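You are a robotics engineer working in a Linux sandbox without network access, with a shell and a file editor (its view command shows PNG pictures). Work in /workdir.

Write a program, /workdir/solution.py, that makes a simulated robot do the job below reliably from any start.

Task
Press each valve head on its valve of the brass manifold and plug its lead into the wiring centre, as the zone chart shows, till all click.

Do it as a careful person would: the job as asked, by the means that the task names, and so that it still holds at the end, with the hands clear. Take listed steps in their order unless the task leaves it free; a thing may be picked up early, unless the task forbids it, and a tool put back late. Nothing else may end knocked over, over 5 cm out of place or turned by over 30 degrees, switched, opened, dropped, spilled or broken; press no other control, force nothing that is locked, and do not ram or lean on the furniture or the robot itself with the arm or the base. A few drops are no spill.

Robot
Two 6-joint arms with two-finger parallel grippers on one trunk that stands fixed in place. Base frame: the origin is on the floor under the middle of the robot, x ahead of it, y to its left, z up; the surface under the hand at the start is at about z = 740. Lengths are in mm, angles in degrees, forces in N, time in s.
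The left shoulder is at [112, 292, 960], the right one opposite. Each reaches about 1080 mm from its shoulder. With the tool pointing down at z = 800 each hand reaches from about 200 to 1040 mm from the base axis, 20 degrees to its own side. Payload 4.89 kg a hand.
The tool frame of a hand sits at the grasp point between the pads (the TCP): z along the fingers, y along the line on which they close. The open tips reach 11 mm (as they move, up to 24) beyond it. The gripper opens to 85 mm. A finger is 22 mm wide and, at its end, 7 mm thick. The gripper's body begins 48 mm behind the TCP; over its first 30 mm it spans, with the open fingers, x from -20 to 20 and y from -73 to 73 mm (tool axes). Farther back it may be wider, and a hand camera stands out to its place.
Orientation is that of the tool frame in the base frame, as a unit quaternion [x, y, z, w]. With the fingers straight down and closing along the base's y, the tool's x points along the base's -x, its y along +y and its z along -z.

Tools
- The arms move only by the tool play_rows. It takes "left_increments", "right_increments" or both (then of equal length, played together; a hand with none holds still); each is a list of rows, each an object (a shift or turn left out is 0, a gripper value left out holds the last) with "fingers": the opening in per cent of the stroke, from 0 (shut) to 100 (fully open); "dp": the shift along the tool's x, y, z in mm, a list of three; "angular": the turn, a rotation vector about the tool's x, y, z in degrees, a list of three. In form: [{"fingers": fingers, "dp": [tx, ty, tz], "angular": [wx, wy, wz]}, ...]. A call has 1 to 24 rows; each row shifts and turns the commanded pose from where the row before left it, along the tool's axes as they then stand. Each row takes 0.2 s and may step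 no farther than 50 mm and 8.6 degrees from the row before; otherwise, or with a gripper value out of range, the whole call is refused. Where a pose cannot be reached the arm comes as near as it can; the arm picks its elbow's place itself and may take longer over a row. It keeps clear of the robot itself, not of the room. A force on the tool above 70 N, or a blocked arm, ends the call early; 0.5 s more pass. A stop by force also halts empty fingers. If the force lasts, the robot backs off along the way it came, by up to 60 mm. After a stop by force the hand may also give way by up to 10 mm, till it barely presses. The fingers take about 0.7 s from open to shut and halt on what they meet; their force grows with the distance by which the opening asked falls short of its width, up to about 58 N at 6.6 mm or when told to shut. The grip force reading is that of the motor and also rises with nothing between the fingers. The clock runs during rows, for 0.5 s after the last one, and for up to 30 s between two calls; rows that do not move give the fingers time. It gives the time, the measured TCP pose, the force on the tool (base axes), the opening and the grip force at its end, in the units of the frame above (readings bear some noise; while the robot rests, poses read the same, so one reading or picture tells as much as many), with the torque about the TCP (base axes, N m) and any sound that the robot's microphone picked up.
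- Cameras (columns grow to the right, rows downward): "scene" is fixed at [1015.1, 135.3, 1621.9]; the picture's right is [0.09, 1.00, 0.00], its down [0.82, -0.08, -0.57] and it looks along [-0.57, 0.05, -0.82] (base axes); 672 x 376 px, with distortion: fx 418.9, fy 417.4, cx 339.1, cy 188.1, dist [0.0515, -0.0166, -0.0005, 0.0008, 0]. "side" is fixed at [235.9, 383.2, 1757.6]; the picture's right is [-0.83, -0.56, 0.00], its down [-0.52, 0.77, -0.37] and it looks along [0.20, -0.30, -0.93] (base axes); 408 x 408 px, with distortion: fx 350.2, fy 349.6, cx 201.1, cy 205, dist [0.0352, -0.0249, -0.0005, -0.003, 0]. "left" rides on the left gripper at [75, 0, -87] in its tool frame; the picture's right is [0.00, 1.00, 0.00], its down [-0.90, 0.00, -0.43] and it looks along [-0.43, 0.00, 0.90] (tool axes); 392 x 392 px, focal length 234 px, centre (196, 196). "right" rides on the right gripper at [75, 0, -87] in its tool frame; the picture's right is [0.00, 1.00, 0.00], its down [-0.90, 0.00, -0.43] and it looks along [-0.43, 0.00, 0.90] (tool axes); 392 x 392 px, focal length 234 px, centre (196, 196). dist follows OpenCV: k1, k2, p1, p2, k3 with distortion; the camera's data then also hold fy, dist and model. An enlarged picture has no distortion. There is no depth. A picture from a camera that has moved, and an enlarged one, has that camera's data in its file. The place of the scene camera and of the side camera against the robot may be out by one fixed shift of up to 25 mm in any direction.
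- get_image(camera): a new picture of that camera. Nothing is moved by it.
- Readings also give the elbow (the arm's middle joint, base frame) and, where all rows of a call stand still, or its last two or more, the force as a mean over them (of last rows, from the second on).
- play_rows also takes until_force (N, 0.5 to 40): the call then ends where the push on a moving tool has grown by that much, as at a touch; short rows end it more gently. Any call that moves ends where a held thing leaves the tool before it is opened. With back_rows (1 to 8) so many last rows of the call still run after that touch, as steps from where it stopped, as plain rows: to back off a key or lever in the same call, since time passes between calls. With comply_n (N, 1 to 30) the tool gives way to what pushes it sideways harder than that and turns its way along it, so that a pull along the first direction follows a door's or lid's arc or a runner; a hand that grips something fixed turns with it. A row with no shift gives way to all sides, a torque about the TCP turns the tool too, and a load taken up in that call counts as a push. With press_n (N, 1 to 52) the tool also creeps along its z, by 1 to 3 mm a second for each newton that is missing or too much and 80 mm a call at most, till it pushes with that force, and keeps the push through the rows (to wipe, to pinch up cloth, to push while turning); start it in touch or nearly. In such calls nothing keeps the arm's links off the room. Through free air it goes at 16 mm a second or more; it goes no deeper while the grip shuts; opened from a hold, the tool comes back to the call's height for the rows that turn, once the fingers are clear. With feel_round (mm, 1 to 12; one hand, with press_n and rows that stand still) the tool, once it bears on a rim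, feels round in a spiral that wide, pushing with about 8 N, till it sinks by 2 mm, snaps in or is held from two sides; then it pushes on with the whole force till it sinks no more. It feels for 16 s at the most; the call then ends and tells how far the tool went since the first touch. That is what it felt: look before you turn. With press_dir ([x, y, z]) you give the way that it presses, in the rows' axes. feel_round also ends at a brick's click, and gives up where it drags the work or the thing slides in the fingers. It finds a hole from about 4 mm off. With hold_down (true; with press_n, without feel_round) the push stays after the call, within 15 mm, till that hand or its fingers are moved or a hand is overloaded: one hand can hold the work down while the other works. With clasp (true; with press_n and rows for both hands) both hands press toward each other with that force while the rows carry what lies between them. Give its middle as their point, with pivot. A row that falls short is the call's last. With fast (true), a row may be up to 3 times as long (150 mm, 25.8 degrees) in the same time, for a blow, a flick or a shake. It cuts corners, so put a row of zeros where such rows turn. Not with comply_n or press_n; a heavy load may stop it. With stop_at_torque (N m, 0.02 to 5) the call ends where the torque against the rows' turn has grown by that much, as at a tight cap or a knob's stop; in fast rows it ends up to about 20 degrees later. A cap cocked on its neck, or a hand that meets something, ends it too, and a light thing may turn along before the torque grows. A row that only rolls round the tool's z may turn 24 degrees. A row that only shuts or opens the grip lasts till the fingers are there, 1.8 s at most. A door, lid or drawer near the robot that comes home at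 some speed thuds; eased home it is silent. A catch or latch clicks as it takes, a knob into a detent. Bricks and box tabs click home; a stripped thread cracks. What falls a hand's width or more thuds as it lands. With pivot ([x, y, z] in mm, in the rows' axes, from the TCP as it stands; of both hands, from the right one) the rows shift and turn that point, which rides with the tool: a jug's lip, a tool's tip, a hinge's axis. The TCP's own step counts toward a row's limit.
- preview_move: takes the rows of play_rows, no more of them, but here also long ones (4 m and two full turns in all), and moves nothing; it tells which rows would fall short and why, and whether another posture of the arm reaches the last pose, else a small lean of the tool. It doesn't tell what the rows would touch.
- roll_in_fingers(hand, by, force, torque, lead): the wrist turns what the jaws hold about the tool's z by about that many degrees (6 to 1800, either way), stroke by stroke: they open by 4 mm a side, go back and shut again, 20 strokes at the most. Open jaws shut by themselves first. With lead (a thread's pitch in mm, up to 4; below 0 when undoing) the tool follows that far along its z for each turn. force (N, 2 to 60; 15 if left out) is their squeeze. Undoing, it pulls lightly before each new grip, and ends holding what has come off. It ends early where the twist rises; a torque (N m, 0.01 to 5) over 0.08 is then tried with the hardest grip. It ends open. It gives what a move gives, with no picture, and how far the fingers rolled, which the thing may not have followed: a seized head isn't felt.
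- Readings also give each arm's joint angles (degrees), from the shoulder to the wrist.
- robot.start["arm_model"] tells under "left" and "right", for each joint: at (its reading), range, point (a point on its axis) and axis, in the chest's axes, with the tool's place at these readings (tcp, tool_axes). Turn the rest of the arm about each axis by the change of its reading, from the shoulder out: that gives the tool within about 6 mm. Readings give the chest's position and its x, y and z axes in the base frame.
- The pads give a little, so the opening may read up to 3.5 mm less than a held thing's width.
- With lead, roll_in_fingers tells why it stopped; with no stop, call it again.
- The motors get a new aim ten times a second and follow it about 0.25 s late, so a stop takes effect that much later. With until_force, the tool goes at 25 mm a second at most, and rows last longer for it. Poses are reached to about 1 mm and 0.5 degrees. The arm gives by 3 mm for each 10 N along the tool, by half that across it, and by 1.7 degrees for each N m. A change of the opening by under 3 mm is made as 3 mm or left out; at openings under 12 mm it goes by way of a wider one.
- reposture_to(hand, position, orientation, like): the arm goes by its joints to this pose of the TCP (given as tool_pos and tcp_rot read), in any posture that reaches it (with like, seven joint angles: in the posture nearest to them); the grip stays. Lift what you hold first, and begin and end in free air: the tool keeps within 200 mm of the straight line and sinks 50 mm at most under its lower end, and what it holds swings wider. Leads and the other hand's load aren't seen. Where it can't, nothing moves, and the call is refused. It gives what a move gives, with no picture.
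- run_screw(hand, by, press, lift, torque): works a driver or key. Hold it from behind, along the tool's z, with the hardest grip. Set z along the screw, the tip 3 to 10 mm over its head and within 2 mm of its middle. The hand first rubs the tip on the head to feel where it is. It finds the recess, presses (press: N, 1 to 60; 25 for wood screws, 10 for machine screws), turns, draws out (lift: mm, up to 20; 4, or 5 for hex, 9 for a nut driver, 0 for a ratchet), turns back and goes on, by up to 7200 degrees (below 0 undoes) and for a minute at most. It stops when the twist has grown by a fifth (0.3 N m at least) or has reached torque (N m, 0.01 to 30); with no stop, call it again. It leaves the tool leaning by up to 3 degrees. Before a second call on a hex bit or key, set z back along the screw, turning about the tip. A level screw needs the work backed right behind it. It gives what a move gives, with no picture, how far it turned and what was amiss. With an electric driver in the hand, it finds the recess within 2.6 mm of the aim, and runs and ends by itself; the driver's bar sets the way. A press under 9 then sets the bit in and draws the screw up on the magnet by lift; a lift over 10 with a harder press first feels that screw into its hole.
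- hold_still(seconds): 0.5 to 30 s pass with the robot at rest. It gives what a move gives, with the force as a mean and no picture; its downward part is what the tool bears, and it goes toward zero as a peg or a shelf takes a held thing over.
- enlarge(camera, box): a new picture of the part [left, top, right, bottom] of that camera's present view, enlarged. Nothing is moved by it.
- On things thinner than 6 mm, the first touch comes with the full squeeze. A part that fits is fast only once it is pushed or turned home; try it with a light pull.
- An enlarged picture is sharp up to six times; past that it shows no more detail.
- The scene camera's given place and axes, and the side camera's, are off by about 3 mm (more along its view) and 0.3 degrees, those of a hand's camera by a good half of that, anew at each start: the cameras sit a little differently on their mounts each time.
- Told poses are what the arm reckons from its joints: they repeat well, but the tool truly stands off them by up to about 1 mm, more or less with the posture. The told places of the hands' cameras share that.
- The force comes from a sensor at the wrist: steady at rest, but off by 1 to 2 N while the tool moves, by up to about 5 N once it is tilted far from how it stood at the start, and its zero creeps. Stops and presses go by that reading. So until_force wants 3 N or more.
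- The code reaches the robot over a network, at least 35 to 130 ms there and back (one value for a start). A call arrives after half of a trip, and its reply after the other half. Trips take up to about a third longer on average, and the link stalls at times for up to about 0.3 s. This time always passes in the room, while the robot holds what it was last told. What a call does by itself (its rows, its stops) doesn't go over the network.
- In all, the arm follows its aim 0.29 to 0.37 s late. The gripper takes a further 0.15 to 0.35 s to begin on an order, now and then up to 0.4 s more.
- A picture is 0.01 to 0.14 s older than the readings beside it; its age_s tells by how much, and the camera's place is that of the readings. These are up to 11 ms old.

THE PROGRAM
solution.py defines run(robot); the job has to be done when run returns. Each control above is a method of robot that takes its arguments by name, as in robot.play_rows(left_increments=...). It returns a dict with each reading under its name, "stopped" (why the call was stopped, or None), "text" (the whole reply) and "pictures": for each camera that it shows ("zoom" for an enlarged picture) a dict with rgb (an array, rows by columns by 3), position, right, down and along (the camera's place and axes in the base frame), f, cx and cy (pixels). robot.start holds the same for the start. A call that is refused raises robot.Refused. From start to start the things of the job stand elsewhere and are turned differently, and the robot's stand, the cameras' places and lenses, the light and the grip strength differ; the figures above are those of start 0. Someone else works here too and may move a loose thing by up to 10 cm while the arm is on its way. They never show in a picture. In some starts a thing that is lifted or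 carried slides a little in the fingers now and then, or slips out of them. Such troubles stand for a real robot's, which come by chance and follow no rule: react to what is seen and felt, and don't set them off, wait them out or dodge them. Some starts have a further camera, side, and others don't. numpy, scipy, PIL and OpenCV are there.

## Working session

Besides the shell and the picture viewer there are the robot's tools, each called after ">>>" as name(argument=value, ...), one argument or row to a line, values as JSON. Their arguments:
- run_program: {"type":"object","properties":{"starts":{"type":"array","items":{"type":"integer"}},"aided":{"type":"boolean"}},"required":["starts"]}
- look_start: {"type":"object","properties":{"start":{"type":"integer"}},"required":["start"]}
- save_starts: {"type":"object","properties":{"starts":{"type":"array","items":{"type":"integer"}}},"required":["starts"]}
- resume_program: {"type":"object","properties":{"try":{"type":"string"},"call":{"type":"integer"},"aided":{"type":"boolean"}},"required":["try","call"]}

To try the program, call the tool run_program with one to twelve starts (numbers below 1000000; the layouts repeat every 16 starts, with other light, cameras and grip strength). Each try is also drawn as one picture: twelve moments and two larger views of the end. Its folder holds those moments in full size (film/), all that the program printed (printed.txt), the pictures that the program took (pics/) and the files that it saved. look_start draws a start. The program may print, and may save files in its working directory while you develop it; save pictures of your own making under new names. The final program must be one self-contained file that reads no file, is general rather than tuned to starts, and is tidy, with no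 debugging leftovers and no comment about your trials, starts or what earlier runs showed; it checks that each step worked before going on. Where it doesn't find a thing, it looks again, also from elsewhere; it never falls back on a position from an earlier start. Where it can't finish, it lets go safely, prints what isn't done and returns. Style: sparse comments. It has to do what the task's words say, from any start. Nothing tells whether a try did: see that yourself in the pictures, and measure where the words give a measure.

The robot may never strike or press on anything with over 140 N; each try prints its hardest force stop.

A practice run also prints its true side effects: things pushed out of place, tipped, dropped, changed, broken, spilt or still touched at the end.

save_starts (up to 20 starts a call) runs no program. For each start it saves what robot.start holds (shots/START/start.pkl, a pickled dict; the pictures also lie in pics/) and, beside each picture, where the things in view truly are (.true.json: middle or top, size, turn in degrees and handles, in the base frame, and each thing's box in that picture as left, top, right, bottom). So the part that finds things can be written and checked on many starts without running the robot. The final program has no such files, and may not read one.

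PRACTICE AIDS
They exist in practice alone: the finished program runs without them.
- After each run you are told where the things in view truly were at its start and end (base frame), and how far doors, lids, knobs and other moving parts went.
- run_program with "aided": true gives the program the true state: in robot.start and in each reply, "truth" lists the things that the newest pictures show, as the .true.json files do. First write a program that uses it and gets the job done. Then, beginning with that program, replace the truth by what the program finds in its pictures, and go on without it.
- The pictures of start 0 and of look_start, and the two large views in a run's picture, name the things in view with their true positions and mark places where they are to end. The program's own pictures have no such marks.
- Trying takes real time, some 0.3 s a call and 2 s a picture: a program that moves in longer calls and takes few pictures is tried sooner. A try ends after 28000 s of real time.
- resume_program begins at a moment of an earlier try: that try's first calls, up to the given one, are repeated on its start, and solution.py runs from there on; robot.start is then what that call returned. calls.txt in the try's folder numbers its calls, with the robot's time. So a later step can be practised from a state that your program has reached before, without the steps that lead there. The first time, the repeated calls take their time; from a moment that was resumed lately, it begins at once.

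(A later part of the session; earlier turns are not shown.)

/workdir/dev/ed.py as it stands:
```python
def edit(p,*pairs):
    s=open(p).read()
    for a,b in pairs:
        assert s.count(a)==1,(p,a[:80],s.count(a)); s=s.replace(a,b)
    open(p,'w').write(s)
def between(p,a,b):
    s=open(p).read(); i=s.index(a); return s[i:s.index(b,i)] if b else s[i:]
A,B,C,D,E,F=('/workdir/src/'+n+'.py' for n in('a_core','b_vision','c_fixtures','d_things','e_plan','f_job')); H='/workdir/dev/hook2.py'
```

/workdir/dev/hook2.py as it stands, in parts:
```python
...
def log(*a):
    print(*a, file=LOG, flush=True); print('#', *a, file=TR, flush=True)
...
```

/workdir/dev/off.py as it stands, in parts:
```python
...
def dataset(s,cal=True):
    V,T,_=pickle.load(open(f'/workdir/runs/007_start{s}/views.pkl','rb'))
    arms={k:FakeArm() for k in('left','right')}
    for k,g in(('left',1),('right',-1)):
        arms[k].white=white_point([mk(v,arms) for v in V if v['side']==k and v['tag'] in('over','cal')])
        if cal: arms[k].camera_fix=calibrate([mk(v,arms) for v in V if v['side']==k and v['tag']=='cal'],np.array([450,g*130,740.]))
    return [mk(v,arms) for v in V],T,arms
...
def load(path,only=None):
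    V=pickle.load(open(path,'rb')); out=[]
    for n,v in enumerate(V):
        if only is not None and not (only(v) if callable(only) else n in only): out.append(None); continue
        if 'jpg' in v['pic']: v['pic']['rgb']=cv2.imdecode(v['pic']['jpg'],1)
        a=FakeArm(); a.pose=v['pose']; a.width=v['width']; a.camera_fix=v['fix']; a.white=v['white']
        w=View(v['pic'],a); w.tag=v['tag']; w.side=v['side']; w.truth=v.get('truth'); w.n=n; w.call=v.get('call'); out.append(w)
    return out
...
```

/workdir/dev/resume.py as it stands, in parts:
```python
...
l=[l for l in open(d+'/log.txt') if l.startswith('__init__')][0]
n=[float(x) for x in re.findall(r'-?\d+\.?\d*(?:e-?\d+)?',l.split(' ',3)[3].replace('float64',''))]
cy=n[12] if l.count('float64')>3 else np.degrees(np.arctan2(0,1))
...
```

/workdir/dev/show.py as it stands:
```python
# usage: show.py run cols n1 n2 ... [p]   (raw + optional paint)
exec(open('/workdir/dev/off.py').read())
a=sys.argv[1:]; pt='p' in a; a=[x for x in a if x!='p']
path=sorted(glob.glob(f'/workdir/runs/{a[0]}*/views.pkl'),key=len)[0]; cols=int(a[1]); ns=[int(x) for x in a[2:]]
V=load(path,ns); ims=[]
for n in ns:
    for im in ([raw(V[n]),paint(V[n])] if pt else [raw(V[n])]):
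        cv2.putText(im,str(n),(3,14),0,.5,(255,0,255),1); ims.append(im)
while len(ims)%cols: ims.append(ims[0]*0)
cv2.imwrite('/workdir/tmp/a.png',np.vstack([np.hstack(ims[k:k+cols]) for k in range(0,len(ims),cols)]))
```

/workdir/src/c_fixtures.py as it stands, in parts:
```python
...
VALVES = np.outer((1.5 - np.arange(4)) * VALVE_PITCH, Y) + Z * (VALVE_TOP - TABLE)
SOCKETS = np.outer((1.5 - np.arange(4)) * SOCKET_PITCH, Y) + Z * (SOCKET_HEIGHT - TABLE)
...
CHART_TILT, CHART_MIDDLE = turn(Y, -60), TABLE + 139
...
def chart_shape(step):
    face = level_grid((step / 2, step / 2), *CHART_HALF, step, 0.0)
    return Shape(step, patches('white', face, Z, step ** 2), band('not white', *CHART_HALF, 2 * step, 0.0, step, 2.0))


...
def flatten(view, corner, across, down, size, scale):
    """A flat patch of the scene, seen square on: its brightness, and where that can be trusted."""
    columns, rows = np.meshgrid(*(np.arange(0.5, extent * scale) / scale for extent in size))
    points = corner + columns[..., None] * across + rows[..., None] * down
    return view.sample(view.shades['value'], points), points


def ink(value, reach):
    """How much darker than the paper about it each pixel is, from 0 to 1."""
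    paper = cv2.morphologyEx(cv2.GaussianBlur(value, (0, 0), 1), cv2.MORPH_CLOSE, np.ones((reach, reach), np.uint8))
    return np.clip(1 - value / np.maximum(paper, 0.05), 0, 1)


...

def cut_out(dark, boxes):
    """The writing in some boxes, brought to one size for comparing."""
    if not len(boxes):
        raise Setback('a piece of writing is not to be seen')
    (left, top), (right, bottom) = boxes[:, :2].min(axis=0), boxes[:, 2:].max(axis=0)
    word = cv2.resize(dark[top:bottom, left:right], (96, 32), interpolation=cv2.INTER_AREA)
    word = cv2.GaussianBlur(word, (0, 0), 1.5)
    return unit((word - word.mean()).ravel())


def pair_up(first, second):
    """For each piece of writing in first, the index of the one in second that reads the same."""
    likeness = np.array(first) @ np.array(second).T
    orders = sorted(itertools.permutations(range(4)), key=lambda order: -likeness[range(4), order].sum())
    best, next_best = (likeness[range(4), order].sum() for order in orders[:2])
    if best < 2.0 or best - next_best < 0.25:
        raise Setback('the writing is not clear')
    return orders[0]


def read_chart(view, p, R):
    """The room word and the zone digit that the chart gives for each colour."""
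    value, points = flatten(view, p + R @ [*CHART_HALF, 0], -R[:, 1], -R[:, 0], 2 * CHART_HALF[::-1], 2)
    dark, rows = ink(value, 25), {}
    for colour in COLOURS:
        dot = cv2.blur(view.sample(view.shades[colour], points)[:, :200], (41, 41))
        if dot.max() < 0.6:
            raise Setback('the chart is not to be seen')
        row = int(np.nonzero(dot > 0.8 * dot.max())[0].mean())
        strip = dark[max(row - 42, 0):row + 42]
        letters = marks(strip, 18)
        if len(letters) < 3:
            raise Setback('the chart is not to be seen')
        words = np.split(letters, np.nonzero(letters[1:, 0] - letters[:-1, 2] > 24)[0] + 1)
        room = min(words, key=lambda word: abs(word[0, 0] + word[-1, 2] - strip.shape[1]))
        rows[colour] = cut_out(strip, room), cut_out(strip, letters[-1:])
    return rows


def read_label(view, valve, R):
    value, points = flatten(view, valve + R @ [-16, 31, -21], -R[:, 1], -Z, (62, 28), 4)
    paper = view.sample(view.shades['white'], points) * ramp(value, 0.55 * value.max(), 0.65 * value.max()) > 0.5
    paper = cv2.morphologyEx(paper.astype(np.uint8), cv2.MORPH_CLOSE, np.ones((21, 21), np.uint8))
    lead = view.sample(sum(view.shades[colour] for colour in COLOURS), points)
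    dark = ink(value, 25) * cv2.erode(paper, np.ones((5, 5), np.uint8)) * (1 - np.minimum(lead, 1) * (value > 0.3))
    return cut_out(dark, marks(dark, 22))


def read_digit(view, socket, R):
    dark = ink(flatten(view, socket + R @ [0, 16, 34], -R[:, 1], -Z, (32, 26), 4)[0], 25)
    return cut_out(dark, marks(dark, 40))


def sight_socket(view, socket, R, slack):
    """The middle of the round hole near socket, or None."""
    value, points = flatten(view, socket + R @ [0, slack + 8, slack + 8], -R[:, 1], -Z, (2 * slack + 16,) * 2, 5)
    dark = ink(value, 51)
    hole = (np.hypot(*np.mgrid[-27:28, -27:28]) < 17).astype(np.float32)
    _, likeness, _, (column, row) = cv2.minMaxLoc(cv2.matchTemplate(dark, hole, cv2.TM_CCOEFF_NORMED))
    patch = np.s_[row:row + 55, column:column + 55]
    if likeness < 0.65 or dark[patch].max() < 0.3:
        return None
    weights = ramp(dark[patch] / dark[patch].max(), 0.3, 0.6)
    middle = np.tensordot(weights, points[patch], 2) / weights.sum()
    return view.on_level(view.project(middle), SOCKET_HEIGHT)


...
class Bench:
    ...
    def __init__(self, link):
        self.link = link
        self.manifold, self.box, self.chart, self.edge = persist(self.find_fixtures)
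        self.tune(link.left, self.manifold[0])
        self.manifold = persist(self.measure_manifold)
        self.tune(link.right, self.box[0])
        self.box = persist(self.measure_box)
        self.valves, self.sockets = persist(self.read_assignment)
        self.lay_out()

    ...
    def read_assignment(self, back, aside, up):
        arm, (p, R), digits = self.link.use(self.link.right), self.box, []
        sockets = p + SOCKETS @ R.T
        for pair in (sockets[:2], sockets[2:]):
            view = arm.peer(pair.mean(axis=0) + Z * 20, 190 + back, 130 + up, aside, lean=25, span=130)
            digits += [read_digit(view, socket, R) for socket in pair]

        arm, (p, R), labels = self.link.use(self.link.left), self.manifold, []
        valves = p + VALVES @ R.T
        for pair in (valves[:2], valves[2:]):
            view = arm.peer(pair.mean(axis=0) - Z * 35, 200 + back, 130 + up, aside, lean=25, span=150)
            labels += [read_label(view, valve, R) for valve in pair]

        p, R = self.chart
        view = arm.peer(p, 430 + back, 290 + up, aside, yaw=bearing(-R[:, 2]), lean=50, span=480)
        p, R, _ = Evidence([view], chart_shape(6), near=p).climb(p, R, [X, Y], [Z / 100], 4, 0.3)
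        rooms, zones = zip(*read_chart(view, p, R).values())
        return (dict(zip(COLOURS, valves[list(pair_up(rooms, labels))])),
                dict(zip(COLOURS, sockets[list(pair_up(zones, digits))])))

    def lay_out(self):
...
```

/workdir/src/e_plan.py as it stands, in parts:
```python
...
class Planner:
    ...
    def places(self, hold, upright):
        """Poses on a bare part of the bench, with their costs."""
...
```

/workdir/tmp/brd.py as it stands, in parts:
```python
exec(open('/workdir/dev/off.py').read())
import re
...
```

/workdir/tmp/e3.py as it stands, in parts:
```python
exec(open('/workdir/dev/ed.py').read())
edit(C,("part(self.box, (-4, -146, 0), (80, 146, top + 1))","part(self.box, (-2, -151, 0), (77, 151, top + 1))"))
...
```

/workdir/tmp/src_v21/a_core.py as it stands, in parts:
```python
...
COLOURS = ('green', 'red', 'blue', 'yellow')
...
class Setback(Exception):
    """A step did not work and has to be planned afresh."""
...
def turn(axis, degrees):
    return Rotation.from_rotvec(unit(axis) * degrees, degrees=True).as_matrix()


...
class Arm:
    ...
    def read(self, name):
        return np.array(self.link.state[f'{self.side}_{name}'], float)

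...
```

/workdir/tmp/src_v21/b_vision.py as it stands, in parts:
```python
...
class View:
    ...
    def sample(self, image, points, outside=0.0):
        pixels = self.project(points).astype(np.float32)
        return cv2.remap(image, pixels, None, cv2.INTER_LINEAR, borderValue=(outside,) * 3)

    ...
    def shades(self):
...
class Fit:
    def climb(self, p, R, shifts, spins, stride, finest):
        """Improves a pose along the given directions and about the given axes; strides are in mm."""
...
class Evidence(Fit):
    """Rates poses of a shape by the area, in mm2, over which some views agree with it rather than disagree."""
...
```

```bash
cd /workdir; cut -c1-200 runs/024_start84/log.txt; python3 dev/show.py 024_start84 5 21 22 23 24 25 26 27 28 29 30
```

```text
read_assignment @84 v26 SETBACK the writing is not clear
read_assignment @101 v31 SETBACK the writing is not clear
read_assignment @118 v36 SETBACK the writing is not clear
read_assignment @135 v41 SETBACK the writing is not clear
__init__ @135 v41 SETBACK the writing is not clear
calls 136 views 41
FIX {'right': ([-0.42857118634516317, -0.9390391043237776, -1.116165550653889, 0.07772124703199917, 0.03440895653531781, 0.04576778673619288], [1.056647777557373, 1.0030295848846436, 0.939186930656433
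```

View /workdir/tmp/a.png

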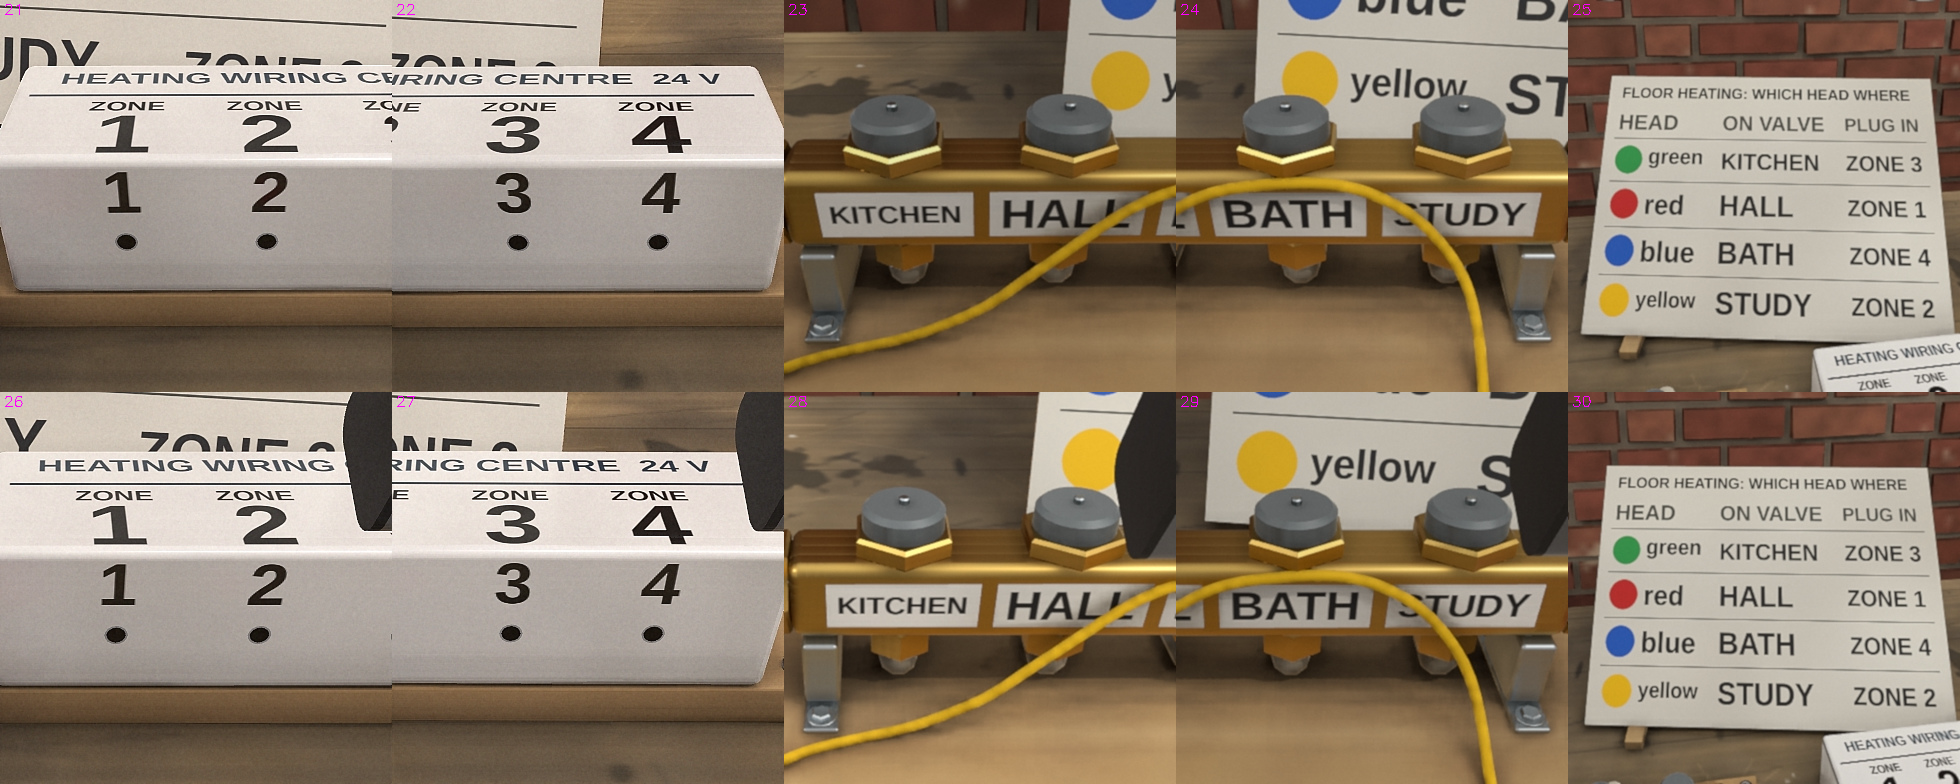

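```bash
cd /workdir && cat > tmp/e4.py <<'E'
exec(open('/workdir/dev/ed.py').read())
edit(C,(between(C,"def cut_out(","def read_chart("),'''def cut_out(dark, boxes):
    (left, top), (right, bottom) = boxes[:, :2].min(axis=0), boxes[:, 2:].max(axis=0)
    return dark[top:bottom, left:right]


def likeness(word, sign):
    """How well a word, at its best size and place, agrees with the part of a sign that is in sight."""
    dark, in_sight = sign
    rows, columns, best = *dark.shape, 0.0
    for height in rows * np.geomspace(0.2, 0.8, 40):
        width = height * word.shape[1] / word.shape[0]
        if width < columns:
            scaled = cv2.resize(word, (round(width), round(height)), interpolation=cv2.INTER_AREA)
            sheet = np.pad(scaled, [((outer - inner) // 2 + 14,) * 2 for outer, inner in zip(dark.shape, scaled.shape)])
            blurred = (cv2.GaussianBlur(image, (0, 0), 1.5) for image in (sheet, dark))
            scores = cv2.matchTemplate(*blurred, cv2.TM_CCOEFF_NORMED, mask=in_sight)
            best = max(best, np.where(abs(scores) < 1, scores, 0).max())
    return best


def pair_up(table):
    """For each word, the index of the sign that reads the same, from a table of their likenesses."""
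    orders = sorted(itertools.permutations(range(4)), key=lambda order: -table[range(4), order].sum())
    best, next_best = (table[range(4), order].sum() for order in orders[:2])
    if best < 2.4 or best - next_best < 0.3:
        raise Setback('the writing is not clear')
    return list(orders[0])


'''),
(between(C,"def read_label(","def sight_socket("),'''def read_sign(view, middle, R, size):
    """The ink on a sign that faces the robot, and where its paper is in sight."""
    value, points = flatten(view, middle + R @ [0, size[0] / 2, size[1] / 2], -R[:, 1], -Z, size, 4)
    white = view.sample(view.shades['white'] * view.clear, points) > 0.5
    paper = (white & (value > 0.6 * np.percentile(value, 95))).astype(np.uint8)
    paper = cv2.erode(cv2.morphologyEx(paper, cv2.MORPH_CLOSE, np.ones((21, 21), np.uint8)), np.ones((5, 5), np.uint8))
    lead = (view.sample(sum(view.shades[colour] for colour in COLOURS), points) > 0.5) & (value > 0.3)
    in_sight = paper * (1 - cv2.dilate(lead.astype(np.uint8), np.ones((7, 7), np.uint8)))
    return ink(value, 25) * in_sight, in_sight


'''),
("""            digits += [read_digit(view, socket, R) for socket in pair]
""","""            digits += [read_sign(view, socket + Z * 21, R, (32, 26)) for socket in pair]
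"""),
("""            labels += [read_label(view, valve, R) for valve in pair]
""","""            labels += [read_sign(view, valve + R @ [-16, 0, -35], R, (62, 28)) for valve in pair]
"""),
("""        rooms, zones = zip(*read_chart(view, p, R).values())
        return (dict(zip(COLOURS, valves[list(pair_up(rooms, labels))])),
                dict(zip(COLOURS, sockets[list(pair_up(zones, digits))])))
""","""        for table, words, signs in zip(self.readings, zip(*read_chart(view, p, R).values()), (labels, digits)):
            table += [[likeness(word, sign) for sign in signs] for word in words]
        return [dict(zip(COLOURS, places[pair_up(table)])) for places, table in zip((valves, sockets), self.readings)]
"""),
("""        self.link = link
        self.manifold, self.box, self.chart""","""        self.link, self.readings = link, np.zeros((2, 4, 4))
        self.manifold, self.box, self.chart"""))
E
python3 tmp/e4.py && cat > tmp/rd.py <<'E'
exec(open('/workdir/dev/off.py').read())
import re
np.set_printoptions(precision=2)
ims=[]
for d in sorted(glob.glob('/workdir/runs/02[34]_*')):
    V=[v for v in load(d+'/views.pkl',lambda v:'read_assignment' in v['tag']) if v is not None]
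    ls=[l for l in open(d+'/log.txt') if l.startswith('__init__')][0]
    if 'SETBACK' in ls: ls=[l for l in open('/workdir/runs/023_start68/log.txt') if l.startswith('__init__')][0]
    n=[float(x) for x in re.findall(r'-?\d+\.?\d*(?:e-?\d+)?',ls.split(' ',3)[3].replace('float64',''))]
    M,Bx,Ch=(np.array(n[0:3]),turn(Z,n[10])),(np.array(n[3:6]),turn(Z,n[11])),(np.array(n[6:9]),turn(Z,n[12])@CHART_TILT)
    for k in range(0,len(V)-4,5):
        t=time.time()
        so=Bx[0]+SOCKETS@Bx[1].T; va=M[0]+VALVES@M[1].T
        digits=[read_sign(V[k+i//2],so[i]+Z*21,Bx[1],(32,26)) for i in range(4)]
        labels=[read_sign(V[k+2+i//2],va[i]+M[1]@[-16,0,-35],M[1],(62,28)) for i in range(4)]
        p,R,_=Evidence([V[k+4]],chart_shape(6),near=Ch[0]).climb(*Ch,[X,Y],[Z/100],4,.3)
        out=[]
        for words,signs,true in zip(zip(*read_chart(V[k+4],p,R).values()),(labels,digits),([0,1,2,3],[2,0,3,1])):
            T=np.array([[likeness(w,s) for s in signs] for w in words]); diag=T[range(4),true]; O=T.copy(); O[range(4),true]=0
            sums=sorted(T[range(4),o].sum() for o in itertools.permutations(range(4)))
            out+=[diag.min().round(2),O.max().round(2),round(diag.sum()-sums[-2],2),'|']
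        print(d[-7:],*out,'%.1fs'%(time.time()-t))
        if d.endswith(('84','59')): ims.append(np.hstack([cv2.resize(255*(s[1]*.9+.1-s[0]).clip(0,1),(s[0].shape[1],112)) for s in labels+digits]))
cv2.imwrite('tmp/a.png',np.vstack(ims))
E
python3 tmp/rd.py
```

```text
start59 0.74 0.57 0.63 | 0.99 0.84 0.31 | 6.2s
start60 0.85 0.59 0.67 | 0.98 0.84 0.31 | 6.0s
start61 0.68 0.57 0.61 | 0.97 0.84 0.3 | 6.0s
start62 0.76 0.59 0.61 | 0.97 0.83 0.31 | 5.8s
start64 0.79 0.57 0.6 | 0.97 0.84 0.3 | 5.8s
start65 0.76 0.59 0.6 | 0.93 0.83 0.28 | 5.3s
start67 0.86 0.6 0.68 | 0.97 0.83 0.3 | 5.5s
start68 0.85 0.69 0.57 | 0.98 0.83 0.32 | 5.9s
start69 0.82 0.6 0.67 | 0.99 0.84 0.31 | 5.8s
start74 0.8 0.59 0.67 | 0.98 0.84 0.3 | 5.7s
start79 0.77 0.59 0.65 | 0.97 0.83 0.31 | 5.7s
start83 0.75 0.58 0.58 | 0.96 0.83 0.3 | 5.5s
start66 0.7 0.55 0.56 | 0.98 0.84 0.31 | 5.9s
start70 0.82 0.6 0.67 | 0.96 0.83 0.3 | 5.9s
start71 0.85 0.59 0.64 | 0.95 0.82 0.29 | 5.7s
start72 0.76 0.62 0.61 | 0.95 0.83 0.29 | 5.9s
start73 0.78 0.59 0.59 | 0.97 0.83 0.3 | 5.7s
start75 0.79 0.58 0.61 | 0.98 0.85 0.29 | 5.7s
start76 0.8 0.58 0.63 | 0.97 0.85 0.3 | 5.5s
start77 0.72 0.57 0.58 | 0.98 0.83 0.32 | 5.4s
start78 0.84 0.61 0.68 | 0.97 0.83 0.32 | 5.0s
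start80 0.82 0.6 0.64 | 0.98 0.84 0.31 | 5.1s
start84 0.74 0.65 0.5 | 0.95 0.84 0.28 | 5.4s
start84 0.72 0.62 0.51 | 0.94 0.83 0.3 | 5.3s
start84 0.79 0.71 0.55 | 0.96 0.83 0.3 | 5.7s
start84 0.74 0.68 0.52 | 0.96 0.83 0.29 | 6.0s
start99 0.7 0.57 0.62 | 0.97 0.83 0.3 | 6.1s[ WARN:0@154.630] global loadsave.cpp:1063 imwrite_ Unsupported depth image for selected encoder is fallbacked to CV_8U.
```

View /workdir/tmp/a.png

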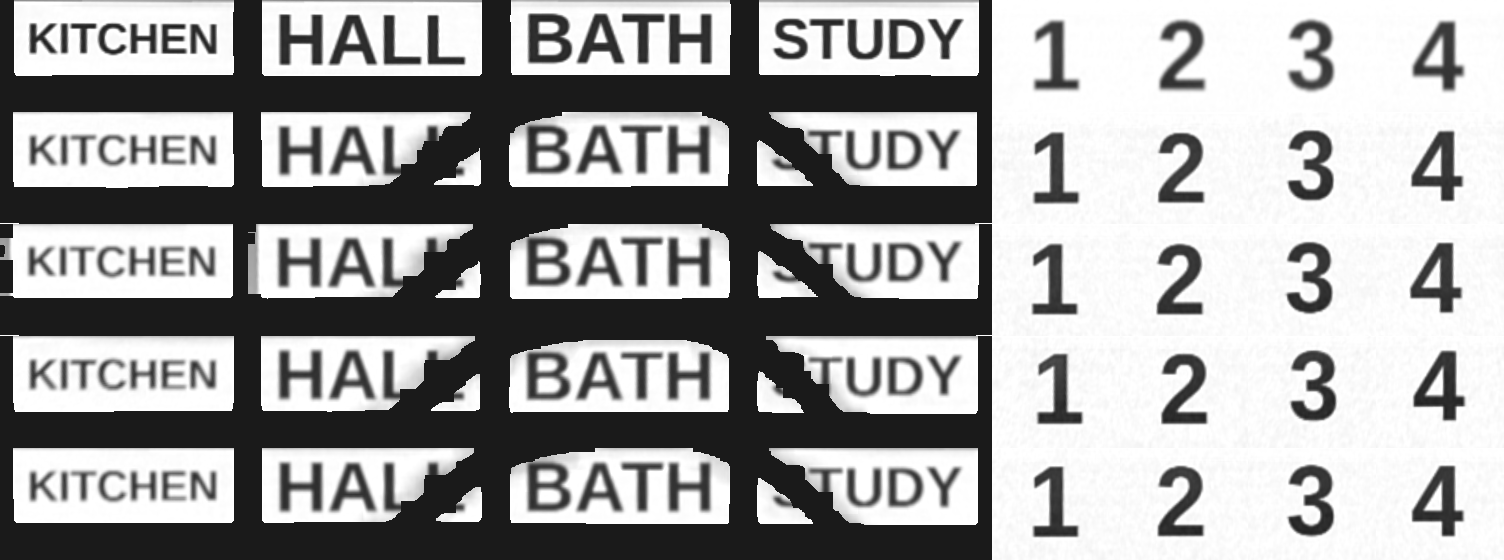

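```bash
cd /workdir; ls; wc -l src/*.py; cat mk.sh; df -h . | tail -1
```

```text
__pycache__
dev
mk.sh
pics
runs
shots
solution.py
src
start0
tmp
  416 src/a_core.py
  336 src/b_vision.py
  279 src/c_fixtures.py
  189 src/d_things.py
  285 src/e_plan.py
  394 src/f_job.py
 1899 total
#!/bin/bash
cd /workdir; if [ "$1" = final ]; then cat src/*.py > solution.py; else cat src/*.py dev/hook2.py > solution.py; fi; python3 -m py_compile solution.py && echo built $(wc -l < solution.py)
/dev/vda        252G  3.3G   78G   5% /
```

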